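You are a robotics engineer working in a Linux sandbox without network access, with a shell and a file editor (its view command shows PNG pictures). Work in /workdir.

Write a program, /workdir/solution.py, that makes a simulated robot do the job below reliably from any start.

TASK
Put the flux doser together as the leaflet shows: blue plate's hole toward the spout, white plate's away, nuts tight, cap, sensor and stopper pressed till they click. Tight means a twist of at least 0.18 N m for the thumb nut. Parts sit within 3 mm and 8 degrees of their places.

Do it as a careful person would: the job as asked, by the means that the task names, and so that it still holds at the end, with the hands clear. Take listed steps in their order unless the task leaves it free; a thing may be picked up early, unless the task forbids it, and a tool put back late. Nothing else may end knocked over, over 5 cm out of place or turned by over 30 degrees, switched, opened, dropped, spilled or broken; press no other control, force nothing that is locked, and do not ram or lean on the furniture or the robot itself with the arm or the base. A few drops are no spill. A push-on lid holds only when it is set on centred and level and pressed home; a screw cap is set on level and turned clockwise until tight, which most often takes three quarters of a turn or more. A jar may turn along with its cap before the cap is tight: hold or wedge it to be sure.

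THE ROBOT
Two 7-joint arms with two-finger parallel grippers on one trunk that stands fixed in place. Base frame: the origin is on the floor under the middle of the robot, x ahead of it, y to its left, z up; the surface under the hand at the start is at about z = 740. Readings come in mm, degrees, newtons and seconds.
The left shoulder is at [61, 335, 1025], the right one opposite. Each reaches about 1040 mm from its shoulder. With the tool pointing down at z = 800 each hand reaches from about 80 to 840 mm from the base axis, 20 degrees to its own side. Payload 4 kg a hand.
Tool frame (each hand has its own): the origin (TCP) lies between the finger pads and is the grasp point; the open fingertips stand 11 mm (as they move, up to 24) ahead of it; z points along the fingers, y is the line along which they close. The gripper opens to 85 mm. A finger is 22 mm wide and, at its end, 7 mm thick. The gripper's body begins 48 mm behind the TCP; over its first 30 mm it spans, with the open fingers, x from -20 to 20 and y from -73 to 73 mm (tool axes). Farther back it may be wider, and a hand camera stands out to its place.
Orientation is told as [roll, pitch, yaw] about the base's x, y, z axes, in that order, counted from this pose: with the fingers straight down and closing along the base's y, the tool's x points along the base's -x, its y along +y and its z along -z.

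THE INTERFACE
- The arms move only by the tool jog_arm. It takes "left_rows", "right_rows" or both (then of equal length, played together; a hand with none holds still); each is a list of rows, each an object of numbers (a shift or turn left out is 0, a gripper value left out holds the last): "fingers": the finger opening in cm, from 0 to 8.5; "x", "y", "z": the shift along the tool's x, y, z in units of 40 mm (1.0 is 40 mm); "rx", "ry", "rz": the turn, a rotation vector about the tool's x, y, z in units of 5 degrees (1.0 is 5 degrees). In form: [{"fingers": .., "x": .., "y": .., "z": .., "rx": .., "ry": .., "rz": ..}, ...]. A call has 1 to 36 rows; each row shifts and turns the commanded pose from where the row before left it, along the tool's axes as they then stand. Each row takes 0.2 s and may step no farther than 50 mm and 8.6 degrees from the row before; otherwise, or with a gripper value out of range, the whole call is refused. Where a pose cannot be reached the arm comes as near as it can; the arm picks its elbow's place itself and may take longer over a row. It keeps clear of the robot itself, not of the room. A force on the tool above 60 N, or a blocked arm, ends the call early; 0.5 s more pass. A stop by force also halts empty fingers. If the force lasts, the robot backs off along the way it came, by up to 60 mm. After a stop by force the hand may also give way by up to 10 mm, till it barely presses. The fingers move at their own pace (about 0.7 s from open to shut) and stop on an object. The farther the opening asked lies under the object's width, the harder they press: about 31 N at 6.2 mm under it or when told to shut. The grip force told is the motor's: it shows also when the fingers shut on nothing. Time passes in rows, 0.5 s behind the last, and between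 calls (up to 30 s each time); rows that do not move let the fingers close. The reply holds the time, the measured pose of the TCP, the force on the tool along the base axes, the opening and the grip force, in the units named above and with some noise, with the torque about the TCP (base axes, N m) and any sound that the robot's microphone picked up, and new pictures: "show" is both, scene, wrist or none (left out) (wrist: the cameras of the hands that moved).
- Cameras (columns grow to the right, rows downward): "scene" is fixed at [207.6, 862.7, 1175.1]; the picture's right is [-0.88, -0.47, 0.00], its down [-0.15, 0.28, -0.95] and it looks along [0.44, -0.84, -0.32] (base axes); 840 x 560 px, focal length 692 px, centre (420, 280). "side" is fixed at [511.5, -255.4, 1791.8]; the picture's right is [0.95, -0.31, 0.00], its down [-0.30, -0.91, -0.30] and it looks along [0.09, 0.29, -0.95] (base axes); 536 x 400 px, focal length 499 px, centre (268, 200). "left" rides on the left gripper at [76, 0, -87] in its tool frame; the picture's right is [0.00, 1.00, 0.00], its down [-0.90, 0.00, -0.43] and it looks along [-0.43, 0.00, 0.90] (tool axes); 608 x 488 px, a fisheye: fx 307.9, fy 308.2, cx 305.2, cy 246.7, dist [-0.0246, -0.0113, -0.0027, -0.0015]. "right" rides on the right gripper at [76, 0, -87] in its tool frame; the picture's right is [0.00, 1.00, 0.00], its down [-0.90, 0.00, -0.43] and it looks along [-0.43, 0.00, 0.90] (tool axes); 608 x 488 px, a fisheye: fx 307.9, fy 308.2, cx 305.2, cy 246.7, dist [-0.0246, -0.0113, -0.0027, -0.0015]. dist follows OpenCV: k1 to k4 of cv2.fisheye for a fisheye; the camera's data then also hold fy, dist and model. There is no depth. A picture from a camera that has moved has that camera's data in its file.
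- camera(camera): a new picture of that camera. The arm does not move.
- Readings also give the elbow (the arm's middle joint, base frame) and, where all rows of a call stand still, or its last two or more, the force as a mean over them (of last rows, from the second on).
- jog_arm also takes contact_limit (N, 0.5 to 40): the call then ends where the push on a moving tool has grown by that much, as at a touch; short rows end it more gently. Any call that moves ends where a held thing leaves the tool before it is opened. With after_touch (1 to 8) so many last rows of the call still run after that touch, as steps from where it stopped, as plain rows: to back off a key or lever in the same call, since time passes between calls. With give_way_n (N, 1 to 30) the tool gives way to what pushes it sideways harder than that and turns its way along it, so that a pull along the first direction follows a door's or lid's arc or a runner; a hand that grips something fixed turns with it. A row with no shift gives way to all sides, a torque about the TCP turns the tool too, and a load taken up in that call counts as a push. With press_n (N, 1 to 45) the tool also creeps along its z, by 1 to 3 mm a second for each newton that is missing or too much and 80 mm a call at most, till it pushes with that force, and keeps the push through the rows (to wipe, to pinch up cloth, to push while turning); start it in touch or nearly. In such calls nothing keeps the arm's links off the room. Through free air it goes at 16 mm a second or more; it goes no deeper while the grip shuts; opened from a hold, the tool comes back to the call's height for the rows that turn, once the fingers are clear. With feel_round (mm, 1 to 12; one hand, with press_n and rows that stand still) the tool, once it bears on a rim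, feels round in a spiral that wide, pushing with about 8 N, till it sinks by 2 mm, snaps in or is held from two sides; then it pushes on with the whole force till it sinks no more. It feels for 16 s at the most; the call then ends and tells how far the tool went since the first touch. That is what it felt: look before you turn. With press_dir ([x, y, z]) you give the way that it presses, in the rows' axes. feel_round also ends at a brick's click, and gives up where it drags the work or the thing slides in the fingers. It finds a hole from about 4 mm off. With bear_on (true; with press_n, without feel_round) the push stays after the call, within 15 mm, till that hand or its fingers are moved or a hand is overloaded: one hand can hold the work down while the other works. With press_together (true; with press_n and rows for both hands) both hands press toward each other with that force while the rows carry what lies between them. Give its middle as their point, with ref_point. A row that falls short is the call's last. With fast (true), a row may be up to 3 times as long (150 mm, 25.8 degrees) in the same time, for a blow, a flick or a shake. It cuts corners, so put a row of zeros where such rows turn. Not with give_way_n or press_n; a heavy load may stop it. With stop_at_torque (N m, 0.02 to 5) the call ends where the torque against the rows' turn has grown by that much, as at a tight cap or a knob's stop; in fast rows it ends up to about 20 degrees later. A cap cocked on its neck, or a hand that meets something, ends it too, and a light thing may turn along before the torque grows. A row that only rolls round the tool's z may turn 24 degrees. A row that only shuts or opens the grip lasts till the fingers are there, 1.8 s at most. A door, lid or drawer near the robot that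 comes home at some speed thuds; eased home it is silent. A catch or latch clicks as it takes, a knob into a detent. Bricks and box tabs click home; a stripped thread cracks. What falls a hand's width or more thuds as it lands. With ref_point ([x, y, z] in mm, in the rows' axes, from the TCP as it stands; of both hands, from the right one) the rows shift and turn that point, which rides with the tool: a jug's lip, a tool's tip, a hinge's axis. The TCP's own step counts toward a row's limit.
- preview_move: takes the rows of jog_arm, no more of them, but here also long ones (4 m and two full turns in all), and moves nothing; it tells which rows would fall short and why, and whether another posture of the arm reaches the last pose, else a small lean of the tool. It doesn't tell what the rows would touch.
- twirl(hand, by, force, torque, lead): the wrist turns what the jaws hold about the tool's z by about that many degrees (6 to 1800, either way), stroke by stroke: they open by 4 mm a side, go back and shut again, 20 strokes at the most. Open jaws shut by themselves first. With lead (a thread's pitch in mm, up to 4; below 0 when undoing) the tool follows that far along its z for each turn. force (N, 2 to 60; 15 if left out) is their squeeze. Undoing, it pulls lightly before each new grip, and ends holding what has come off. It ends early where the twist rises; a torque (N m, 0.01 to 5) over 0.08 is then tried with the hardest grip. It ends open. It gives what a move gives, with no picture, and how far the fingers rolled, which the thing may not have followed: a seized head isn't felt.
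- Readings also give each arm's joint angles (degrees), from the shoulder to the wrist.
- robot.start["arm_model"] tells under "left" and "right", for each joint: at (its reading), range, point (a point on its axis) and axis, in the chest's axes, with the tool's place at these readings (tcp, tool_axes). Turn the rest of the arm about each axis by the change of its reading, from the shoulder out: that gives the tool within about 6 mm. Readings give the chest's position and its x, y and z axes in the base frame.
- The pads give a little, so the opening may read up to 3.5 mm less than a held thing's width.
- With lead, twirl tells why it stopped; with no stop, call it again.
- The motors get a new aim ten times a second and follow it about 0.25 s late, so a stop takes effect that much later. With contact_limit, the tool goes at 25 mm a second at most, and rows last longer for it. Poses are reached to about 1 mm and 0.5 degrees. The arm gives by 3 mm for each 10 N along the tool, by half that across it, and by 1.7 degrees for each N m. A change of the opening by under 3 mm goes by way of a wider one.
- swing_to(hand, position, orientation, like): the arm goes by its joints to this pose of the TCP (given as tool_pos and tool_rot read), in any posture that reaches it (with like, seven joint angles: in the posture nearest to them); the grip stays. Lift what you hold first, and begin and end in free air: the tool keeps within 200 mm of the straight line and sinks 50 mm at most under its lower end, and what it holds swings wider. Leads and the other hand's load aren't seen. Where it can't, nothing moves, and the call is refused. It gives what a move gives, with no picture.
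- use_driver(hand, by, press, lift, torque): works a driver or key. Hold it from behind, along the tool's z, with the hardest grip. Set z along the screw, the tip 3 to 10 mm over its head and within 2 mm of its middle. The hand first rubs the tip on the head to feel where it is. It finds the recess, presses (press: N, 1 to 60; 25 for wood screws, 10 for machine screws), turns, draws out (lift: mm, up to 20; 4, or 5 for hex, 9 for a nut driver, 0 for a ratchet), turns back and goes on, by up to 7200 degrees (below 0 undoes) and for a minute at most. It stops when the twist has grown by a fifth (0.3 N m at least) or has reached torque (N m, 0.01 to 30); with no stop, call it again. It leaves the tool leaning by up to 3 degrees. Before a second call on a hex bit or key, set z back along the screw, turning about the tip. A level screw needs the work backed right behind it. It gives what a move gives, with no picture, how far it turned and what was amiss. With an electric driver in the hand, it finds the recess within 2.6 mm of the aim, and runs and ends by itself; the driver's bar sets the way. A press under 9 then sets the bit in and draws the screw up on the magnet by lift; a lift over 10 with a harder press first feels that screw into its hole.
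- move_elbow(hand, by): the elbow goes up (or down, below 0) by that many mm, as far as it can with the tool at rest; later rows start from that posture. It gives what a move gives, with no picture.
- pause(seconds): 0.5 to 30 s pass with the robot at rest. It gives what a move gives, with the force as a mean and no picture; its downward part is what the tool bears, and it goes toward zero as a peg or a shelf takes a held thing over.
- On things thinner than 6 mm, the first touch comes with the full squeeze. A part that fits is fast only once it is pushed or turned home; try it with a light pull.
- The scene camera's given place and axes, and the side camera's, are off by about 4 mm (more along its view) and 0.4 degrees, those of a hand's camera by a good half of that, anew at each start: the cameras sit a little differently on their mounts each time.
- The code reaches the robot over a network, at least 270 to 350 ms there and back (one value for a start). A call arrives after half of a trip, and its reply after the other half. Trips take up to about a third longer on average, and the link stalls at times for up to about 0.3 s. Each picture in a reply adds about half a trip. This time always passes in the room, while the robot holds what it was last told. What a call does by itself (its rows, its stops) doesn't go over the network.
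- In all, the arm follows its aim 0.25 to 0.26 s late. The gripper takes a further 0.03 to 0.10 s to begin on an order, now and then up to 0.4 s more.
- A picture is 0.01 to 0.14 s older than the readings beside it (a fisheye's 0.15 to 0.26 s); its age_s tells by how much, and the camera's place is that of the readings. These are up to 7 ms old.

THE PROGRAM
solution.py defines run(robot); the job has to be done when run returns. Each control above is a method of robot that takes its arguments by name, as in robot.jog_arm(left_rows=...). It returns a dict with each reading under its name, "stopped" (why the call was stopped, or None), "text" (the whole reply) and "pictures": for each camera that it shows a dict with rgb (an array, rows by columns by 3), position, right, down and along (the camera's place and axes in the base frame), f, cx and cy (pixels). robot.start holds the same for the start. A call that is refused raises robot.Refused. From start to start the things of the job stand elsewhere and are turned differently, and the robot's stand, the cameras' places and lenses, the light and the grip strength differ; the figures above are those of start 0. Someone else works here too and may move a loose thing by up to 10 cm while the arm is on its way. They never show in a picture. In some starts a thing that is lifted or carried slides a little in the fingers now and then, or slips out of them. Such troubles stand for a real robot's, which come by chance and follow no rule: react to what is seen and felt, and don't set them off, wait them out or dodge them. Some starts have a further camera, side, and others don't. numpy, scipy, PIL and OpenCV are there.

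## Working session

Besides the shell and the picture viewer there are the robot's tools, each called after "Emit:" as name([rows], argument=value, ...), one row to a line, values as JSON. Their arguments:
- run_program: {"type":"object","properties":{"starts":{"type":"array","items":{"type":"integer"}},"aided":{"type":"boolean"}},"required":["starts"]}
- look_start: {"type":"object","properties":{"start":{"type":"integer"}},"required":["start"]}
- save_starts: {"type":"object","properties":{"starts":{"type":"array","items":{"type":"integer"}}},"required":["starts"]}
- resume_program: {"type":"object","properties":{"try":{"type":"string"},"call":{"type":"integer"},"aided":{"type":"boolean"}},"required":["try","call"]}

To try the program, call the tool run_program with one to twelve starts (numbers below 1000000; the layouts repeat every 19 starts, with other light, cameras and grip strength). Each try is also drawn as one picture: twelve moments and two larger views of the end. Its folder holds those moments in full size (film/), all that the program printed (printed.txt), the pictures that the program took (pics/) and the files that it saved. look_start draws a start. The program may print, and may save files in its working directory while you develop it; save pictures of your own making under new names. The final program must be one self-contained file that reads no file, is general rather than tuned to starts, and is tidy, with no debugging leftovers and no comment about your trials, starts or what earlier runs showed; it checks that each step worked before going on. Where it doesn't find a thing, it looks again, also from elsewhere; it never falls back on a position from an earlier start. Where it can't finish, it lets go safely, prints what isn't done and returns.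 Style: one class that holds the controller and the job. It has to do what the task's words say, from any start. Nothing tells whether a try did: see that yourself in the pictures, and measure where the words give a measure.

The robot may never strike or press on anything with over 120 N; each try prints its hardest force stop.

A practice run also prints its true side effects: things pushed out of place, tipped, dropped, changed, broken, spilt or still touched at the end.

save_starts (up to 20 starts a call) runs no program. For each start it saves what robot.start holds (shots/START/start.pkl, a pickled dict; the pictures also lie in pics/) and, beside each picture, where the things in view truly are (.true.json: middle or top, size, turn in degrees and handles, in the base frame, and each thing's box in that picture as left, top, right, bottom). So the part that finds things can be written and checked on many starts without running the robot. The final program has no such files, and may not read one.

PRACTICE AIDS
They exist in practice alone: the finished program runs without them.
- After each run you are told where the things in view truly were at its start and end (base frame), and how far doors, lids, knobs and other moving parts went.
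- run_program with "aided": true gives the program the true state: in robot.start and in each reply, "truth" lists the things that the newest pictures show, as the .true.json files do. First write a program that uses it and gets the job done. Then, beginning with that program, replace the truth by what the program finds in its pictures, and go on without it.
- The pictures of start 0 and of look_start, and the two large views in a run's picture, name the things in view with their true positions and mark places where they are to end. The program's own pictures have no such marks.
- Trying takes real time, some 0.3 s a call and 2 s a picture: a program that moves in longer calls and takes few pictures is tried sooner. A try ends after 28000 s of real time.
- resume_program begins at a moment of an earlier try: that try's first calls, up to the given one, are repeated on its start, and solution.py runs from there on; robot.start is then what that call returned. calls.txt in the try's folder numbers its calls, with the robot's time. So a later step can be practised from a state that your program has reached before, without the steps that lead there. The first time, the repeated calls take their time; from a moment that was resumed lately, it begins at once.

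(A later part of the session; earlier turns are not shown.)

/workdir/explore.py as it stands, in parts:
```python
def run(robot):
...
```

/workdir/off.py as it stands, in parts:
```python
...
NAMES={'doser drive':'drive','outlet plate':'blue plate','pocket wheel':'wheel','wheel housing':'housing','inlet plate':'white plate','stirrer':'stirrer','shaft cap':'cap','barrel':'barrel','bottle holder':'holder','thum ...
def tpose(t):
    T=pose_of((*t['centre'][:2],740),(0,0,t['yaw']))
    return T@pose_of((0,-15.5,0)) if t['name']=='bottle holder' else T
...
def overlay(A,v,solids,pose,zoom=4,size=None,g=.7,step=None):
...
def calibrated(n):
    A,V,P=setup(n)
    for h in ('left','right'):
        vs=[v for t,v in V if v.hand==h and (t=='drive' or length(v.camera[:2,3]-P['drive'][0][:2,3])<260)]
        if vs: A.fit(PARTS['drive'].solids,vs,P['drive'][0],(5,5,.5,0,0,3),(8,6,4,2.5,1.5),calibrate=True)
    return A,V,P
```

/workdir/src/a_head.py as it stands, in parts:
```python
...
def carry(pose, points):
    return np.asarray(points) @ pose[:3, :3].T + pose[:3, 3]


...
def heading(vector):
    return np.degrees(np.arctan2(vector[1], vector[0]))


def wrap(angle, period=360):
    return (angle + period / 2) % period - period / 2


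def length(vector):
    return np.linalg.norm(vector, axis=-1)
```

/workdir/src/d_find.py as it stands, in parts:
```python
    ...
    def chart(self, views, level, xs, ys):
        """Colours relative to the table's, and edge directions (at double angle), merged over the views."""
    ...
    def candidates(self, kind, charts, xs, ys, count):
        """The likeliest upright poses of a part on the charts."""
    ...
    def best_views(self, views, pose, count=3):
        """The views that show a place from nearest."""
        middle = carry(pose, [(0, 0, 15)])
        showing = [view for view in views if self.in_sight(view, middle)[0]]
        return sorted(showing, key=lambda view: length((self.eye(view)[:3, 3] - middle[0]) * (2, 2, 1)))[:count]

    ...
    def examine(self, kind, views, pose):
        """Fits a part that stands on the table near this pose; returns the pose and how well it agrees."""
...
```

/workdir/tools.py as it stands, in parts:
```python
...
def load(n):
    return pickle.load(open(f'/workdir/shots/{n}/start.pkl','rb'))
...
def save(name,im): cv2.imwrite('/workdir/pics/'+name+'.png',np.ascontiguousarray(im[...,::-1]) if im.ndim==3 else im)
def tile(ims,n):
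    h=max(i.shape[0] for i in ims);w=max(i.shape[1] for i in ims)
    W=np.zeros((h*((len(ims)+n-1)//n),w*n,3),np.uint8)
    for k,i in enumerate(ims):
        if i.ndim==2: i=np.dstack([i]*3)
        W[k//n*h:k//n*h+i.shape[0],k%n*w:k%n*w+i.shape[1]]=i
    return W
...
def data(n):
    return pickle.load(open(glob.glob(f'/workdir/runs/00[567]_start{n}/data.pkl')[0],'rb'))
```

```bash
cd /workdir && cat src/c_vision.py src/d_find.py
```

```text
    # ---- Seeing: outlines of known solids, fitted to the edges in the hand cameras' pictures ----

    def view_of(self, hand, picture, tool, opening):
        camera = np.eye(4)
        axes = np.column_stack([picture[key] for key in ('right', 'down', 'along')])
        camera[:3, :3] = Rotation.from_matrix(axes).as_matrix()
        camera[:3, 3] = picture['position']
        lens = (np.array([picture['f'], picture.get('fy', picture['f'])]),
                np.array([picture['cx'], picture['cy']]), np.array(picture.get('dist', np.zeros(4))))
        view = View(hand, np.ascontiguousarray(picture['rgb'][..., :3]), lens, camera, tool, opening, None)
        return view._replace(grey=self.table_colour(view))

    def eye(self, view):
        """The camera's pose, corrected for how it sits on its mount."""
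        return view.camera @ self.mount[view.hand]

    def project(self, view, points, eye=None):
        local = carry(inverse(self.eye(view) if eye is None else eye), points)
        focal, centre, dist = view.lens
        off_axis = np.hypot(local[..., 0], local[..., 1]) + 1e-9
        angle = np.minimum(np.arctan2(off_axis, local[..., 2]), 1.3)
        bent = angle * np.polyval([*dist[::-1], 1], angle ** 2)
        return centre + focal * local[..., :2] * (bent / off_axis)[..., None]

    @staticmethod
    def hidden(solids, points, eye):
        """Which points have one of the solids between them and the eye."""
        ray = eye - points + 1e-6
        result = np.zeros(len(points), bool)
        for form, x, y, half_x, half_y, low, high in solids:
            if low == high or form == 'glass':
                continue
            start = points - (x, y, (low + high) / 2)
            half = np.array([half_x, half_y, (high - low) / 2]) - 0.15
            first, second = (-half - start) / ray, (half - start) / ray
            near, far = np.minimum(first, second).max(1), np.maximum(first, second).min(1)
            if form == 'rod':
                a, b = (ray[:, :2] ** 2).sum(1), (start[:, :2] * ray[:, :2]).sum(1)
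                root = np.sqrt(np.maximum(b * b - a * ((start[:, :2] ** 2).sum(1) - half[0] ** 2), 0))
                near, far = np.maximum(near, (-b - root) / a), np.minimum(far, (root - b) / a)
            result |= (near < far) & (far > 0) & (near < 1)
        return result

    def in_sight(self, view, points):
        """Which points lie within the picture and are not covered by the gripper."""
        pixels = self.project(view, points)
        focal, centre, _ = view.lens
        size = np.array(view.image.shape[1::-1])
        inside = (length((pixels - centre) / focal) < 0.96) & ((pixels > 5) & (pixels < size - 6)).all(1)
        back = inverse(view.tool)
        eye = carry(back, self.eye(view)[:3, 3])
        return inside & ~self.hidden(self.gripper(view.opening), carry(back, points), eye)

    @staticmethod
    def edges(solid, eye, step):
        """Points along one solid's rims and upright edges, and the directions of these."""
        form, x, y, half_x, half_y, low, high = solid
        lines, points, directions = [], [], []
        if form == 'box':
            corners = [(x + i * half_x, y + j * half_y) for i, j in ((1, 1), (-1, 1), (-1, -1), (1, -1))]
            lines += [((*corners[i - 1], z), (*corners[i], z)) for z in {low, high} for i in range(4)]
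        else:
            angle = np.linspace(0, 2 * np.pi, max(12, int(2 * np.pi * half_x / step)), endpoint=False)
            for z in {low, high}:
                points.append(np.c_[x + half_x * np.cos(angle), y + half_x * np.sin(angle), 0 * angle + z])
                directions.append(np.c_[-np.sin(angle), np.cos(angle), 0 * angle])
            offset = eye[:2] - (x, y)
            aside = np.arccos(min(1, half_x / (length(offset) + 1e-9)))
            corners = [(x + half_x * np.cos(angle), y + half_x * np.sin(angle))
                       for angle in np.radians(heading(offset)) + np.array([aside, -aside]) if aside]
        if high > low:
            lines += [((*corner, low), (*corner, high)) for corner in corners]
        for start, end in np.array(lines, float).reshape(-1, 2, 3):
            count = int(length(np.cross(end - start, eye - start)) / length(eye - start) / step)
            points.append(start + np.outer((np.arange(count) + 0.5) / max(count, 1), end - start))
            directions.append(np.tile((end - start) / length(end - start), (count, 1)))
        return np.vstack(points), np.vstack(directions)

    def outline(self, solids, eye, step):
        """The edges of a part that show from the eye, in the part's frame."""
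        bodies = [solid for solid in solids if solid[6] > solid[5] and solid[0] != 'glass']
        found = []
        for solid in solids:
            points, directions = self.edges(solid, eye, step)
            keep = ~self.hidden(bodies, points, eye)
            for form, x, y, half_x, half_y, low, high in bodies if solid in bodies else ():
                across = np.abs(points[:, :2] - (x, y)) / (half_x - 0.1, half_y - 0.1)
                within = (across.max(1) if form == 'box' else length(across)) < 1
                keep &= ~(within & (points[:, 2] >= low) & (points[:, 2] <= high))
            found.append(np.hstack([points, directions])[keep])
        found = np.vstack(found)
        return found[:, :3], found[:, 3:]

    def match_edges(self, view, solids, pose, reach, screens=()):
        """Pairs each outline point with the picture's edge within reach (pixels) across it."""
        eye = self.eye(view)[:3, 3]
        step = max(2.5 * length(eye - pose[:3, 3]) / view.lens[0][0], max(s[3] for s in solids) / 40)
        local, directions = self.outline(solids, carry(inverse(pose), eye), step)
        points = carry(pose, local)
        keep = self.in_sight(view, points)
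        for other, place in screens:
            keep &= ~self.hidden(other, carry(inverse(place), points), carry(inverse(place), eye))
        if keep.sum() < 4:
            return None
        local, directions = local[keep], directions[keep]
        pixels = self.project(view, points[keep])
        along = self.project(view, carry(pose, local + 0.1 * directions)) - pixels
        along /= length(along)[:, None] + 1e-12
        normal = along[:, ::-1] * (1, -1)
        offsets = np.arange(-reach - 1.5, reach + 1.6, 0.5)
        grid = pixels[:, None] + offsets[:, None] * normal[:, None]
        image = view.image.astype(np.float32)
        rows = [cv2.remap(image, (grid + shift * along[:, None]).astype(np.float32), None, cv2.INTER_CUBIC)
                for shift in (-1, 0, 1)]
        profile = sum(rows) / 3
        slope = length(profile[:, 2:] - profile[:, :-2])
        slope = (slope[:, 2:] + 2 * slope[:, 1:-1] + slope[:, :-2]) / 4
        before, at, after = slope[:, :-2], slope[:, 1:-1], slope[:, 2:]
        merit = np.sqrt(at) * ((at >= before) & (at >= after)) * np.exp(-0.5 * (offsets[3:-3] / (0.7 * reach)) ** 2)
        each, best = np.arange(len(local)), merit.argmax(1)
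        before, at, after = before[each, best], at[each, best], after[each, best]
        shift = offsets[3:-3][best] + 0.25 * np.clip((after - before) / (2 * at - before - after + 1e-6), -1, 1)
        strength = np.where(merit[each, best] > 0, at, 0)
        return local, normal, (pixels * normal).sum(1) + shift, strength ** 2 / (strength ** 2 + FAINT ** 2)

    def fit(self, solids, views, pose, spread, reaches=(6, 4, 2.5, 1.5), axes=None, screens=(), calibrate=False):
        """Moves a part's pose till its outline lies on the pictures' edges.

        spread is how far the pose may plausibly be off (three shifts, three turns) along the given
        axes. With calibrate, the mount of the views' camera is corrected too. Returns the pose and
        the share of the outline that was found.
        """
        frame = np.eye(4)
        frame[:3, :3] = (pose if axes is None else axes)[:3, :3]
        frame[:3, 3] = carry(pose, (0, 0, max(solid[6] for solid in solids) / 2))
        scale = np.r_[spread, MOUNT_SPREAD if calibrate else np.zeros(6)]
        free = np.flatnonzero(scale)
        state = np.zeros(12)

        def placed(values):
            return frame @ pose_of(values[:3], values[3:6]) @ inverse(frame) @ pose

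        def misses(values, pairs):
            place = placed(values)
            return np.concatenate([
                (self.project(view, carry(place, local),
                              view.camera @ pose_of(values[6:9], values[9:]) if calibrate else None)
                 * normal).sum(1) - target for view, (local, normal, target, _) in pairs])

        for reach in reaches:
            pairs = [(view, self.match_edges(view, solids, placed(state), reach, screens)) for view in views]
            pairs = [pair for pair in pairs if pair[1] is not None]
            if not pairs:
                return pose, 0.0
            trust = np.concatenate([match[3] for _, match in pairs])
            miss = misses(state, pairs)
            slopes = np.column_stack([(misses(state + 0.01 * np.eye(12)[i], pairs) - miss) / 0.01 for i in free])
            start, first = state[free], miss
            for width in np.geomspace(reach / 2, reach / 4, 5):
                weight = trust / (1 + (miss / width) ** 2) ** 2 / (2 * width) ** 2
                stiffness = np.diag(scale[free] ** -2.0)
                change = np.linalg.solve(slopes.T @ (slopes * weight[:, None]) + stiffness,
                                         -slopes.T @ (weight * first) - stiffness @ start)
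                state[free], miss = start + change, first + slopes @ change
            if calibrate:
                self.mount[views[0].hand] = pose_of(state[6:9], state[9:])
        return placed(state), float(np.mean(trust * np.exp(-0.5 * (miss / 0.6) ** 2)))

    # ---- Finding: maps of the table from above, searched for each part's colour and outline ----

    def plan_view(self, view, level, xs, ys):
        """A picture redrawn as if it showed a level plane from above, and how much each cell counts."""
        points = np.stack(np.broadcast_arrays(xs[:, None], ys[None], self.table + level), -1)
        image = cv2.remap(view.image, self.project(view, points).astype(np.float32), None, cv2.INTER_LINEAR)
        coarse = points[::3, ::3]
        seen = self.in_sight(view, coarse.reshape(-1, 3)).reshape(coarse.shape[:2]).astype(np.uint8)
        seen = cv2.erode(np.kron(seen, np.ones((3, 3), np.uint8))[:len(xs), :len(ys)], np.ones((7, 7)))
        ray = self.eye(view)[:3, 3] - points
        weight = seen * (ray[..., 2] / length(ray)) ** 6 * (300 / length(ray)) ** 2
        return image.astype(np.float32), weight.astype(np.float32)

    def table_colour(self, view):
        """The colour of the bare table in a picture."""
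        x, y, z = self.eye(view)[:3, 3]
        span = np.linspace(-1, 1, 60) * (z - self.table)
        points = np.stack(np.broadcast_arrays(x + span[:, None], y + span[None], self.table), -1).reshape(-1, 3)
        points = points[self.in_sight(view, points)]
        pixels = self.project(view, points).astype(int)
        colours = view.image[pixels[:, 1], pixels[:, 0]].astype(float) + 1
        logs = np.log(colours[::4])
        crowd = (length(logs[:, None] - logs[None]) < 0.15).sum(1) * (colours[::4].mean(1) < 190)
        return np.median(colours[length(np.log(colours) - logs[crowd.argmax()]) < 0.3], 0)

    def chart(self, views, level, xs, ys):
        """Colours relative to the table's, and edge directions (at double angle), merged over the views."""
        total = np.zeros((len(xs), len(ys), 6), np.float32)
        for view in views:
            x, y, z = self.eye(view)[:3, 3]
            rows, columns = (np.flatnonzero(np.abs(axis - middle) < 1.3 * (z - self.table) + 40)
                             for axis, middle in ((xs, x), (ys, y)))
            if min(len(rows), len(columns)) < 8:
                continue
            image, weight = self.plan_view(view, level, xs[rows], ys[columns])
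            image /= view.grey.astype(np.float32)
            dx, dy = (cv2.Sobel(np.sqrt(image), -1, *order, scale=1 / 8) for order in ((0, 1), (1, 0)))
            tensor = np.stack([(dx * dx - dy * dy).sum(2), (2 * dx * dy).sum(2)], -1)
            energy = (dx * dx + dy * dy).sum(2)
            tensor /= (0.5 * energy + cv2.GaussianBlur(energy, (0, 0), 2.5) + 0.012 ** 2)[..., None]
            total[rows[0]:rows[-1] + 1, columns[0]:columns[-1] + 1] += (
                np.dstack([image, tensor, np.ones_like(weight)]) * weight[..., None])
        seen = total[..., 5] > 1e-3
        merged = total[..., :5] / np.maximum(total[..., 5:], 1e-3)
        return np.where(seen[..., None], merged[..., :3], 1), merged[..., 3:], seen

    @staticmethod
    def has_colour(colours, name):
        """Which of these colours (relative to the table's) go by that name."""
        colours = np.asarray(colours, np.float32)
        hsv = cv2.cvtColor(colours.reshape(1, -1, 3), cv2.COLOR_RGB2HSV).reshape(colours.shape)
        hue, tolerance, saturation, value = COLOURS[name]
        return ((np.abs(wrap(hsv[..., 0] - hue)) <= tolerance)
                & (hsv[..., 1] >= saturation[0]) & (hsv[..., 1] <= saturation[1])
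                & (hsv[..., 2] >= value[0]) & (hsv[..., 2] <= value[1]))

    def candidates(self, kind, charts, xs, ys, count):
        """The likeliest upright poses of a part on the charts."""
        part = PARTS[kind]
        points, directions = self.outline(part.solids, np.array([0, 0, 5000.0]), CELL)
        low = points[:, 2] < max(LEVELS) + 10
        points, directions = points[low], directions[low]
        levels = np.array(LEVELS)[np.abs(points[:, 2:] - LEVELS).argmin(1)]
        radius = length(points[:, :2]).max()
        half = int(radius / CELL) + 2
        fields = {level: cv2.GaussianBlur(charts[level][1], (0, 0), 0.7) for level in set(levels)}
        yaws = np.arange(0, min(part.symmetry, 360 if kind == 'holder' else 180) or 1, 240 / radius)
        scores = np.zeros((len(yaws), len(xs), len(ys)), np.float32)
        for score, yaw in zip(scores, yaws):
            cells = np.rint(carry(spin(yaw), points)[:, :2] / CELL).astype(int) + half
            angle = 2 * np.radians(heading(directions.T) + yaw + 90)
            for level, field in fields.items():
                for channel, share in enumerate((np.cos(angle), np.sin(angle))):
                    kernel = np.zeros((2 * half + 1, 2 * half + 1), np.float32)
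                    np.add.at(kernel, tuple(cells.T), share * (levels == level) / len(points))
                    score += cv2.filter2D(field[..., channel], -1, kernel, borderType=cv2.BORDER_CONSTANT)
        colours = charts[30 if kind == 'sensor' else int(np.median(levels))][0]
        coloured = cv2.GaussianBlur(self.has_colour(colours, part.colour).astype(np.float32), (0, 0), half / 2.5)
        merit = scores.max(0) * np.minimum(coloured / (0.8 if part.colour == 'grey' else 0.2), 1) ** 2
        peaks = np.argwhere((merit == cv2.dilate(merit, np.ones((9, 9)))) & (merit > 0.08))
        peaks = sorted(peaks, key=lambda peak: -merit[tuple(peak)])[:count]
        return [pose_of((xs[i], ys[j], self.table), (0, 0, yaws[scores[:, i, j].argmax()])) for i, j in peaks]

    def best_views(self, views, pose, count=3):
        """The views that show a place from nearest."""
        middle = carry(pose, [(0, 0, 15)])
        showing = [view for view in views if self.in_sight(view, middle)[0]]
        return sorted(showing, key=lambda view: length((self.eye(view)[:3, 3] - middle[0]) * (2, 2, 1)))[:count]

    def colour_share(self, kind, views, pose):
        """The share of a part's surface that shows its colour, if it has that pose."""
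        part = PARTS[kind]
        points = self.surface(part.solids, 3)
        for form, x, y, half_x, _, low, high in part.solids:
            if low == high:
                points = points[(length(points[:, :2] - (x, y)) > half_x + 1) | (kind == 'white plate' and half_x > 9)]
        found = [np.zeros(0)]
        for view in views:
            showing = carry(pose, points[~self.hidden(part.solids, points, carry(inverse(pose), self.eye(view)[:3, 3]))])
            pixels = np.rint(self.project(view, showing[self.in_sight(view, showing)])).astype(int)
            if len(pixels):
                found.append(self.has_colour(view.image[pixels[:, 1], pixels[:, 0]] / view.grey, part.colour))
        return np.concatenate(found).sum() / max(1, sum(map(len, found)))

    @staticmethod
    def surface(solids, step):
        """Points all over the solids' faces."""
        found = []
        for form, x, y, half_x, half_y, low, high in solids:
            if high > low:
                axes = [np.linspace(-1, 1, int(2 * half / step) + 2) for half in (half_x, half_y, (high - low) / 2)]
                grid = np.stack(np.meshgrid(*axes), -1).reshape(-1, 3)
                grid = grid[np.abs(grid[:, :2] if form == 'glass' else grid).max(1) == 1]
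                if form != 'box':
                    grid[:, :2] *= (np.abs(grid[:, :2]).max(1) / (length(grid[:, :2]) + 1e-9))[:, None]
                found.append(grid * (half_x, half_y, (high - low) / 2) + (x, y, (low + high) / 2))
        return np.vstack(found)

    def examine(self, kind, views, pose):
        """Fits a part that stands on the table near this pose; returns the pose and how well it agrees."""
        part = PARTS[kind]
        views = self.best_views(views, pose)
        spread = (4, 4, 0, 0, 0, 6 if part.symmetry else 0)
        pose, share = self.fit(part.solids, views, pose, spread)
        if part.symmetry == 360:
            other = self.fit(part.solids, views, pose @ spin(180), spread, (2.5, 1.5))
            pose, share = max((pose, share), other, key=lambda result: result[1])
        return pose, share * min(1, self.colour_share(kind, views, pose) / 0.4)
```

```bash
cd /workdir && cat off.py t2.py tools.py base.py explore.py
```

```text
from tools import *
import time
def build(parts='abcdefg'):
    return ''.join(open(f).read() for f in sorted(glob.glob('/workdir/src/*.py')) if f.split('/')[-1][0] in parts)
exec(build())
R0=np.diag([-1.,1,-1])
def toolpose(p,r):
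    T=np.eye(4);T[:3,:3]=Rotation.from_euler('xyz',r,degrees=True).as_matrix()@R0;T[:3,3]=p;return T
class Stub:
    def __init__(s,n=0): s.start=load(n%19)
NAMES={'doser drive':'drive','outlet plate':'blue plate','pocket wheel':'wheel','wheel housing':'housing','inlet plate':'white plate','stirrer':'stirrer','shaft cap':'cap','barrel':'barrel','bottle holder':'holder','thumb nut':'nut','dust stopper':'stopper','level sensor':'sensor'}
def tpose(t):
    T=pose_of((*t['centre'][:2],740),(0,0,t['yaw']))
    return T@pose_of((0,-15.5,0)) if t['name']=='bottle holder' else T
def setup(n):
    A=Assembler(Stub(n)); shots,T=data(n)
    V=[(tag,A.view_of(h,pic,toolpose(p,r),85)) for tag,h,pic,p,r in shots]
    P={}
    for t in T:
        if t['name'] in NAMES:
            l=P.setdefault(NAMES[t['name']],[])
            if all(length(q[:2,3]-tpose(t)[:2,3])>5 for q in l): l.append(tpose(t))
    return A,V,P
def overlay(A,v,solids,pose,zoom=4,size=None,g=.7,step=None):
    eye=A.eye(v)[:3,3]
    L,D=A.outline(solids,carry(inverse(pose),eye),step or 2.*length(eye-pose[:3,3])/308); P=carry(pose,L); k=A.in_sight(v,P); px=A.project(v,P)
    c=(px.min(0)+px.max(0))/2
    size=size or 400
    if zoom is None: zoom=size/((px.max(0)-px.min(0)).max()+20)
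    M=np.array([[zoom,0,size/2-zoom*c[0]],[0,zoom,size/2-zoom*c[1]]])
    im=gam(cv2.warpAffine(v.image,M,(size,size),flags=cv2.INTER_CUBIC),g).copy()
    for p,kk in zip(px,k):
        q=(M@np.r_[p,1]); cv2.circle(im,(int(q[0]*16+8),int(q[1]*16+8)),12,(255,0,255) if kk else (0,255,255),-1,cv2.LINE_AA,4)
    return im
def calibrated(n):
    A,V,P=setup(n)
    for h in ('left','right'):
        vs=[v for t,v in V if v.hand==h and (t=='drive' or length(v.camera[:2,3]-P['drive'][0][:2,3])<260)]
        if vs: A.fit(PARTS['drive'].solids,vs,P['drive'][0],(5,5,.5,0,0,3),(8,6,4,2.5,1.5),calibrate=True)
    return A,V,P
from off import *
import sys
xs=np.arange(260,1020,2.);ys=np.arange(-600,640,2.)
for n in map(int,sys.argv[1:]):
    A,V,P=calibrated(n); t0=time.time()
    vs=[v for t,v in V]
    for h in ('left','right'):
        g=np.median([v.grey for v in vs if v.hand==h],0); vs=[v._replace(grey=g) if v.hand==h else v for v in vs]
    charts={l:A.chart(vs,l,xs,ys) for l in LEVELS}
    out=[]
    for k in PARTS:
        res=[A.examine(k,vs,p)+(i,) for i,p in enumerate(A.candidates(k,charts,xs,ys,6))]
        good=[r for r in res if any(length(r[0][:2,3]-t[:2,3])<4 and (not PARTS[k].symmetry or abs(wrap(turn_of(inverse(t)@r[0])[2],PARTS[k].symmetry))<5) for t in P[k])]
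        bad=[r[1] for r in res if not any(length(r[0][:2,3]-t[:2,3])<4 for t in P[k])]
        out.append('%s %s/%d'%(k[:4],','.join('%d%s'%(r[1]*100,'#%d'%r[2] if r[2]>=len(P[k]) else '') for r in good) or 'MISS',100*max(bad+[0])))
    print(n,' '.join(out),int(time.time()-t0),flush=True)
import pickle,json,glob,numpy as np,cv2
from PIL import Image
def load(n):
    return pickle.load(open(f'/workdir/shots/{n}/start.pkl','rb'))
def truth(n):
    out={}
    for f in glob.glob(f'/workdir/shots/{n}/pics/*.true.json'):
        for t in json.load(open(f))['things']:
            out[(t['name'],tuple(t['centre']))]=t
    return list(out.values())
np.set_printoptions(suppress=True,precision=2,linewidth=160)
def proj(c,P):
    P=np.asarray(P,float)-c['position']
    x=P@c['right'];y=P@c['down'];z=P@c['along']
    if 'dist' not in c: return np.stack([c['cx']+c['f']*x/z,c['cy']+c['f']*y/z],-1)
    r=np.hypot(x,y);th=np.arctan2(r,z);k=c['dist'];t2=th*th
    td=th*(1+t2*(k[0]+t2*(k[1]+t2*(k[2]+t2*k[3]))))
    s=td/np.maximum(r,1e-9)
    return np.stack([c['cx']+c['f']*x*s,c['cy']+c['fy']*y*s],-1)
def plane(c,o,u,v,a,b,res):
    A,Bb=np.meshgrid(np.arange(a[0],a[1],res)+res/2,np.arange(b[0],b[1],res)+res/2)
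    P=np.array(o,float)+A[...,None]*np.array(u,float)+Bb[...,None]*np.array(v,float)
    m=proj(c,P).astype(np.float32)
    return cv2.remap(c['rgb'],m[...,0],m[...,1],cv2.INTER_CUBIC)
def save(name,im): cv2.imwrite('/workdir/pics/'+name+'.png',np.ascontiguousarray(im[...,::-1]) if im.ndim==3 else im)
def tile(ims,n):
    h=max(i.shape[0] for i in ims);w=max(i.shape[1] for i in ims)
    W=np.zeros((h*((len(ims)+n-1)//n),w*n,3),np.uint8)
    for k,i in enumerate(ims):
        if i.ndim==2: i=np.dstack([i]*3)
        W[k//n*h:k//n*h+i.shape[0],k%n*w:k%n*w+i.shape[1]]=i
    return W
def gam(im,g=0.6): return (255*(im/255.)**g).astype(np.uint8)
def data(n):
    return pickle.load(open(glob.glob(f'/workdir/runs/00[567]_start{n}/data.pkl')[0],'rb'))
import numpy as np, cv2, pickle, os
from scipy.spatial.transform import Rotation as Rot
R0=np.diag([-1.,1,-1])
def rot_of(rpy): return Rot.from_euler('xyz',rpy,degrees=True).as_matrix()@R0
def rpy_of(R): return Rot.from_matrix(R@R0).as_euler('xyz',degrees=True)
class B:
    def __init__(s,robot):
        s.r=robot; s.last=robot.start; s.n=0
    def pose(s,h):
        return np.array(s.last[h+'_tool_pos'],float),rot_of(s.last[h+'_tool_rot'])
    def rows(s,p,R,p1,R1,step=45,turn=8):
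        rv=Rot.from_matrix(R.T@R1).as_rotvec()
        n=max(1,int(np.ceil(max(np.linalg.norm(p1-p)/step,np.degrees(np.linalg.norm(rv))/turn))))
        out=[]
        for i in range(n):
            Ri=R@Rot.from_rotvec(rv*i/n).as_matrix()
            d=Ri.T@(p1-p)/n/40; w=np.degrees(rv)/n/5
            out.append(dict(x=d[0],y=d[1],z=d[2],rx=w[0],ry=w[1],rz=w[2]))
        return [{k:float(v) for k,v in r.items()} for r in out]
    def jog(s,h,rows,**k):
        for i in range(0,len(rows),36):
            s.last=s.r.jog_arm(**{h+'_rows':rows[i:i+36]},**k)
            if s.last['stopped']: print('stopped',s.last['stopped']); break
        return s.last
    def go(s,h,p1,R1=None,step=45,fingers=None,**k):
        p,R=s.pose(h)
        if R1 is None: R1=R
        rows=s.rows(p,R,np.array(p1,float),R1,step)
        if fingers is not None: rows[0]['fingers']=fingers/10
        s.jog(h,rows,**k)
        p,R=s.pose(h)
        if np.linalg.norm(p-p1)>10: print('go',h,np.round(p1,1),'err',np.round(p-p1,2),np.round(np.degrees(Rot.from_matrix(R@R1.T).as_rotvec()),2),s.last[h+'_joint angles'],s.last['time'])
    def snap(s,c,name=None):
        r=s.r.camera(camera=c)
        pic=r['pictures'][c]
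        if name:
            pickle.dump((pic,{k:v for k,v in s.last.items() if k!='pictures'}),open(name+'.pkl','wb'))
        return pic
def run(robot):
    b=B(robot)
    T={}; shots=[]
    def note(r):
        for t in r.get('truth') or []: T[(t['name'],tuple(t['centre']))]=t
    note(robot.start)
    def snap(h,tag):
        r=robot.camera(camera=h); note(r)
        shots.append((tag,h,r['pictures'][h],b.last[h+'_tool_pos'],b.last[h+'_tool_rot']))
    def goy(h,p,yaw,pitch=0):
        p0,R=b.pose(h); y0=Y[h]; n=int(abs(yaw-y0)//150)+1
        for i in range(1,n+1):
            b.go(h,p0+(np.array(p)-p0)*i/n,rot_of([0,pitch,y0+(yaw-y0)*i/n]))
        Y[h]=yaw
    Y=dict(left=0,right=0)
    d=[t for t in robot.start['truth'] if t['name']=='doser drive'][0]
    for h,s in (('left',1),('right',-1)):
        try:
            b.last=robot.swing_to(hand=h,position=[380,s*400,1080],orientation=[0,0,s*45],like=[-25,12,-15,95,5,72,145]); Y[h]=s*45
            print(b.last[h+'_joint angles'],b.last['time'])
        except robot.Refused as e: print('refused',e)
    for h,s in (('left',1),('right',-1)):
        for x,y,z,pitch in ((430,100,985,0),(620,110,985,0),(770,130,1030,-20),(770,380,1030,-20),(620,370,985,0),(430,340,985,0)):
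            goy(h,[x,s*y,z],s*(25 if y>200 else 10),pitch); snap(h,'survey')
        c=np.array(d['centre'][:2]); sh=np.array([61,s*335]); az=np.degrees(np.arctan2(*(c-sh)[::-1]))
        if np.linalg.norm(c-sh)<690:
            for rel,z,off in ((30,950,0),(120,950,30),(210,950,60),(300,950,0)):
                yaw=az+s*rel; a=np.radians(yaw)
                q=c+off*np.array([np.cos(a),np.sin(a)])
                if np.linalg.norm(q-sh)>690: q=c
                goy(h,[*q,z],yaw); snap(h,'drive')
        goy(h,[380,s*400,1080],s*45)
    pickle.dump((shots,list(T.values())),open('data.pkl','wb'))
```

```bash
cd /workdir && export OMP_NUM_THREADS=1 OPENBLAS_NUM_THREADS=1 && sed -i 's/charts\[30 if kind == .sensor. else int(np.median(levels))\]\[0\]/charts[30 if kind == '"'sensor'"' else np.sort(levels)[len(levels) \/\/ 2]][0]/' src/d_find.py && grep -n "colours = charts" src/d_find.py && (python3 t2.py 19 20 21 22 23 24 25 26 27 28 > o1.txt 2>&1 & python3 t2.py 29 30 31 32 33 34 35 36 37 > o2.txt 2>&1; wait); cat o1.txt o2.txt
```

```text
78:        colours = charts[30 if kind == 'sensor' else np.sort(levels)[len(levels) // 2]][0]
19 driv 62/34 blue 61/26 whee 54/18 hous 69/29 whit 52/28 stir 54/32 cap 48/0 barr 48/28 hold 53/21 nut 72,52#5/19 stop 57/30 sens 59/0 40
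20 driv 64/35 blue 70/28 whee 69/21 hous 74/36 whit 52/29 stir 65/25 cap 61/29 barr 52/31 hold 77/26 nut 66,79/30 stop 62/30 sens 54/25 39
21 driv 68/33 blue 86/43 whee 71/12 hous 73/30 whit 63/35 stir 65/26 cap 74/0 barr 62/35 hold 77/21 nut 74,77/35 stop 71/29 sens 58/0 40
22 driv 73/30 blue 67/31 whee 59/23 hous 68/25 whit 56/28 stir 64/26 cap 54/0 barr 33/22 hold 67/18 nut 63,76/32 stop 63/28 sens 50/0 43
23 driv 67/37 blue 52/23 whee 55/13 hous 68/27 whit 54/27 stir 59/22 cap 63/31 barr 32/33 hold 60/20 nut 69,58/32 stop 62/25 sens 41/23 48
24 driv 67/31 blue 78/38 whee 77/15 hous 84/36 whit 66/33 stir 76/31 cap 64/0 barr 54/31 hold 83/23 nut 79,80/38 stop 62/30 sens 50/0 46
25 driv 73/33 blue 66/27 whee 66/31 hous 57/31 whit 55/26 stir 62/25 cap 58/30 barr 50/23 hold 65/28 nut 60,68/35 stop 61/29 sens 49/1 46
26 driv 74/34 blue 82/35 whee 74/3 hous 66/26 whit 55/29 stir 62/27 cap 65/0 barr 56/28 hold 74/20 nut 73,78/35 stop 68/33 sens 54/0 37
27 driv 70/36 blue 77/38 whee 74/27 hous 64/30 whit 64/35 stir 76/28 cap 58/10 barr 57/31 hold 78/19 nut 75,67/36 stop 66/35 sens 54/0 39
28 driv 72/30 blue 65/29 whee 79/26 hous 61/31 whit 55/28 stir 74/30 cap 58/31 barr 37/24 hold 55/20 nut 66,59/33 stop 58/18 sens 53/7 40
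29 driv 71/46 blue 67/28 whee 70#1/22 hous 70/25 whit 54/32 stir 58/20 cap 61/30 barr 46/25 hold 52/17 nut 65,76/30 stop 55/18 sens 55/20 40
30 driv 72/30 blue 80/34 whee 70/26 hous 64/28 whit 61/31 stir 64/34 cap 59/34 barr 44/21 hold 77/22 nut 73,67/30 stop 66/22 sens 52/0 38
31 driv 73/42 blue 71/34 whee 69/35 hous 74/33 whit 55/32 stir 73/25 cap 63/34 barr 52/25 hold 80/19 nut 68,67/33 stop 65/24 sens 56/1 40
32 driv 70/32 blue 73/31 whee 65/35 hous 69/32 whit 50/24 stir 50/23 cap 45/26 barr 51/25 hold 60/21 nut 66,64/31 stop 56/30 sens 51/1 42
33 driv 70/30 blue 70/29 whee 63/4 hous 63/28 whit 63/32 stir 63/29 cap 60/0 barr 29/37 hold 69/22 nut 70,69/33 stop 60/33 sens 48/0 46
34 driv 70/31 blue 53/38 whee 66/24 hous 75/33 whit 63/30 stir 67/18 cap 61/0 barr 39/28 hold 73/17 nut 73,77/33 stop 68/35 sens 47/0 46
35 driv 65/35 blue 83/35 whee 71#3/29 hous 79/31 whit 63/33 stir 67/31 cap 66/0 barr 48/27 hold 78/20 nut 65,63/38 stop 59/18 sens 46/0 46
36 driv 76/44 blue 67/29 whee 81/10 hous 76/38 whit 63/31 stir 66/42 cap 74/0 barr 49/33 hold 73/19 nut 81,76/31 stop 69/28 sens 58/0 38
37 driv 75/33 blue 79/33 whee 75/26 hous 74/30 whit 65/32 stir 61/23 cap 69/0 barr 48/32 hold 73/24 nut 75,67/31 stop 62/27 sens 52/0 38
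```

View /workdir/start0/pics/000_scene.png

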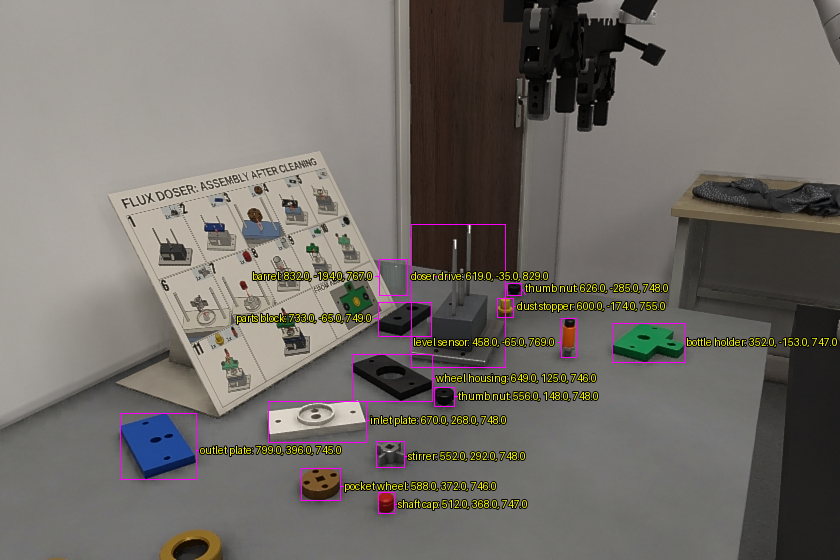

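```bash
cd /workdir && cat > t3.py <<'E'
from off import *
for n in range(19,38):
    shots,T=data(n)
    P={}
    for t in T:
        if t['name'] in NAMES:
            l=P.setdefault(NAMES[t['name']],[])
            if all(length(q[:2,3]-tpose(t)[:2,3])>5 for q in l): l.append(tpose(t))
    sh={'L':np.array([61,335.]),'R':np.array([61,-335.])}
    d=P['drive'][0]
    dd={h:length(d[:2,3]-s) for h,s in sh.items()}
    st=[min(length(carry(d,(x,0,0))[:2]-s) for s in sh.values()) for x in (-45,45)]
    out=[]
    for k,l in P.items():
        if k=='drive': continue
        for p in l:
            h=min(sh,key=lambda h:length(p[:2,3]-sh[h])); r=length(p[:2,3]-sh[h])
            if r>720:
                a=abs(wrap(heading(p[:2,0])-heading(p[:2,3]-sh[h]),180))
                out.append('%s %s%d%s'%(k[:4],h,r,'/a%d'%a if PARTS[k].symmetry>90 else ''))
            elif dd[h]>695: out.append('(%s %s)'%(k[:4],h))
    print(n%19,'drive',d[:2,3].round(),int(heading(d[:2,0])),'L%d R%d'%(dd['L'],dd['R']),'studs',np.round(st),'|',', '.join(out))
E
python3 t3.py; python3 - <<'E'
import sys; sys.path.insert(0,'/workdir')
from tools import *
s=load(0)
print(s['arm_model']['left'] if isinstance(s['arm_model'],dict) else None)
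print([k for k in s.keys()])
shots,T=data(19)
for t in T[:30]: print({k:v for k,v in t.items() if k in('name','centre','size','yaw')})
E
```

```text
0 drive [619. -35.] 101 L669 R633 studs [622. 639.] | blue L741/a31, barr R783
1 drive [ 491. -133.] 59 L635 R475 studs [438. 513.] | hous L777/a52
2 drive [570. 103.] -89 L559 R671 studs [542. 580.] | 
3 drive [613.  17.] -19 L637 R654 studs [593. 681.] | whit L774/a71, cap R755
4 drive [438.  36.] -10 L481 R528 studs [442. 522.] | 
5 drive [552.  26.] -159 L580 R609 studs [608. 554.] | whit L752/a4, stop L748
6 drive [603. -67.] -89 L674 R604 studs [626. 586.] | cap L795, nut R741
7 drive [548.  30.] 22 L574 R608 studs [549. 602.] | 
8 drive [536.  64.] 125 L546 R620 studs [588. 507.] | whit L731/a74, cap L790, nut L748
9 drive [645. -96.] -148 L725 R631 studs [675. 587.] | (blue L), (whee L), (hous L), (whit L), (stir L), (cap L), nut R766
10 drive [ 577. -102.] -87 L676 R566 studs [584. 551.] | stir R735
11 drive [ 476. -199.] -170 L676 R436 studs [481. 392.] | stop R749
12 drive [542.  69.] -177 L549 R628 studs [588. 512.] | whee L780, whit L740/a72, nut R775
13 drive [635. -42.] -87 L686 R644 studs [661. 627.] | whit L728/a75, cap L830, sens R776
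14 drive [665.  87.] -82 L652 R736 studs [631. 677.] | hous L775/a29, whit L817/a89, (barr R), (hold R), (nut R), (stop R)
15 drive [564.  94.] 92 L557 R661 studs [580. 538.] | 
16 drive [537. 137.] 88 L515 R670 studs [533. 501.] | whit L731/a45, stir L852, cap L739
17 drive [563. -27.] -109 L618 R588 studs [608. 554.] | 
18 drive [563.  95.] -89 L556 R660 studs [539. 577.] | cap L769, stop L726
{'at': [7.87, 18.49, -29.12, 74.1, 8.88, 89.62, 144.21], 'range': [[-175.0, 175.0], [-126.0, 126.0], [-175.0, 175.0], [2.0, 145.0], [-175.0, 175.0], [-117.0, 117.0], [-175.0, 175.0]], 'point': [[60.0, 330.0, -128.4], [60.7, 335.3, 0.0], [127.7, 332.5, 199.5], [190.1, 318.3, 400.0], [355.6, 191.3, 399.6], [441.4, 129.3, 398.9], [441.3, 129.1, 231.5]], 'axis': [[0.0, 0.0, -1.0], [0.1369, 0.9906, 0.0], [0.3142, -0.0434, 0.9484], [0.5767, 0.8023, -0.1543], [0.8114, -0.5845, -0.0067], [0.5845, 0.8114, 0.0], [0.0, 0.0, -1.0]], 'slides': [False, False, False, False, False, False, False], 'tcp': [441.3, 129.1, 89.4], 'tool_axes': [[-1.0, -0.0004, 0.0], [-0.0004, 1.0, 0.0], [0.0, 0.0, -1.0]]}
['stopped', 'text', 'time', 'left_tool_pos', 'left_tool_rot', 'left_contact_force', 'left_wrist_torque', 'left_width', 'left_grip_force', 'left_joint angles', 'left_elbow', 'right_tool_pos', 'right_tool_rot', 'right_contact_force', 'right_wrist_torque', 'right_width', 'right_grip_force', 'right_joint angles', 'right_elbow', 'chest position', 'chest axes', 'pictures', 'arm_model']
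{'name': 'doser drive', 'centre': [619.0, -35.0, 829.0], 'size': [160.0, 110.0, 177.0], 'yaw': 101.0}
{'name': 'outlet plate', 'centre': [800.0, 396.0, 745.0], 'size': [112.0, 54.0, 10.0], 'yaw': -27.0}
{'name': 'pocket wheel', 'centre': [588.0, 371.0, 746.0], 'size': [40.0, 40.0, 12.0], 'yaw': -35.0}
{'name': 'wheel housing', 'centre': [649.0, 125.0, 746.0], 'size': [112.0, 54.0, 12.0], 'yaw': 158.0}
{'name': 'inlet plate', 'centre': [670.0, 268.0, 748.0], 'size': [112.0, 54.0, 16.0], 'yaw': -138.0}
{'name': 'stirrer', 'centre': [552.0, 291.0, 748.0], 'size': [38.0, 38.0, 16.0], 'yaw': 84.0}
{'name': 'barrel', 'centre': [832.0, -194.0, 767.0], 'size': [52.0, 52.0, 55.0], 'yaw': -150.0}
{'name': 'bottle holder', 'centre': [352.0, -153.0, 747.0], 'size': [112.0, 85.0, 14.0], 'yaw': 80.0}
{'name': 'shaft cap', 'centre': [512.0, 368.0, 747.0], 'size': [16.0, 16.0, 15.0], 'yaw': 17.0}
{'name': 'thumb nut', 'centre': [557.0, 148.0, 748.0], 'size': [26.0, 26.0, 16.0], 'yaw': -83.0}
{'name': 'thumb nut', 'centre': [626.0, -285.0, 748.0], 'size': [26.0, 26.0, 16.0], 'yaw': -135.0}
{'name': 'level sensor', 'centre': [458.0, -66.0, 769.0], 'size': [18.0, 21.0, 58.0], 'yaw': 21.0}
{'name': 'dust stopper', 'centre': [600.0, -174.0, 755.0], 'size': [26.0, 26.0, 30.0], 'yaw': 46.0}
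{'name': 'parts block', 'centre': [733.0, -65.0, 749.0], 'size': [100.0, 44.0, 18.0], 'yaw': -90.0}
{'name': 'flux doser leaflet', 'centre': [872.0, 103.0, 873.0], 'size': [420.0, 193.0, 265.0], 'yaw': -91.0}
{'name': 'mask', 'centre': [623.0, 515.0, 748.0], 'size': [52.0, 52.0, 17.0], 'yaw': -90.0}
{'name': 'mask', 'centre': [703.0, 600.0, 748.0], 'size': [52.0, 52.0, 17.0], 'yaw': -90.0}
{'name': 'mask', 'centre': [533.0, 520.0, 748.0], 'size': [52.0, 52.0, 17.0], 'yaw': -90.0}
{'name': 'mask', 'centre': [613.0, 600.0, 748.0], 'size': [52.0, 52.0, 17.0], 'yaw': -90.0}
{'name': 'mask', 'centre': [523.0, 605.0, 748.0], 'size': [52.0, 52.0, 17.0], 'yaw': -90.0}
```

```bash
cd /workdir && export OMP_NUM_THREADS=1 OPENBLAS_NUM_THREADS=1 && cat > t4.py <<'E'
from off import *
import cProfile,pstats
xs=np.arange(260,1020,2.);ys=np.arange(-600,640,2.)
A,V,P=calibrated(33); vs=[v for t,v in V]
def f():
    global charts
    charts={l:A.chart(vs,l,xs,ys) for l in LEVELS}
    for k in PARTS:
        res=[A.examine(k,vs,p)+(i,) for i,p in enumerate(A.candidates(k,charts,xs,ys,6))]
        if k=='barrel':
            print(P[k][0][:3,3],[(r[0][:2,3].round(),round(r[1],2)) for r in res])
            ims=[overlay(A,v,PARTS[k].solids,P[k][0],3,300) for v in A.best_views(vs,P[k][0])]
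            b=max(res,key=lambda r:r[1]); ims+=[overlay(A,v,PARTS[k].solids,b[0],3,300) for v in A.best_views(vs,b[0])]
            save('barrel',tile(ims,3))
cProfile.run('f()','/tmp/prof'); pstats.Stats('/tmp/prof').sort_stats('cumtime').print_stats(14)
save('chart',np.clip(charts[10][0][::-1,::-1]*110,0,255).astype(np.uint8))
E
python3 t4.py | cut -c1-250; cat runs/007_start37/calls.txt | head -8; ls runs/007_start37
```

```text
[582. -68. 740.] [(array([583., -68.]), 0.3), (array([802., 600.]), 0.27), (array([712., 601.]), np.float64(0.37)), (array([990., 612.]), 0.28), (array([851., 373.]), 0.21), (array([ 827., -370.]), 0.15)]
Mon Dec 21 19:44:34 2026    /tmp/prof

         3455673 function calls (3455658 primitive calls) in 38.249 seconds

   Ordered by: cumulative time
   List reduced from 269 to 14 due to restriction <14>

   ncalls  tottime  percall  cumtime  percall filename:lineno(function)
        1    0.000    0.000   38.249   38.249 {built-in method builtins.exec}
        1    0.000    0.000   38.249   38.249 <string>:1(<module>)
        1    0.003    0.003   38.249   38.249 /workdir/t4.py:5(f)
       12    0.621    0.052   22.123    1.844 <string>:355(candidates)
     1112   20.985    0.019   20.985    0.019 {filter2D}
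       59    0.002    0.000    9.915    0.168 <string>:417(examine)
       83    0.114    0.001    8.397    0.101 <string>:256(fit)
      844    0.461    0.001    7.490    0.009 <string>:224(match_edges)
        4    0.573    0.143    6.079    1.520 <string>:324(chart)
     6735    2.050    0.000    4.731    0.001 <string>:155(hidden)
      862    0.247    0.000    4.729    0.005 <string>:209(outline)
       64    0.251    0.004    4.554    0.071 <string>:301(plan_view)
     2065    0.111    0.000    4.491    0.002 <string>:174(in_sight)
   149528    3.920    0.000    3.920    0.000 {method 'reduce' of 'numpy.ufunc' objects}


1 2.7 s swing_to
2 5.8 s swing_to
3 9.0 s jog_arm
4 9.3 s camera
5 12.1 s jog_arm
6 12.4 s camera
7 14.4 s jog_arm
8 14.7 s camera
calls.txt
data.pkl
film
film.png
pics
printed.txt
solution.py
```

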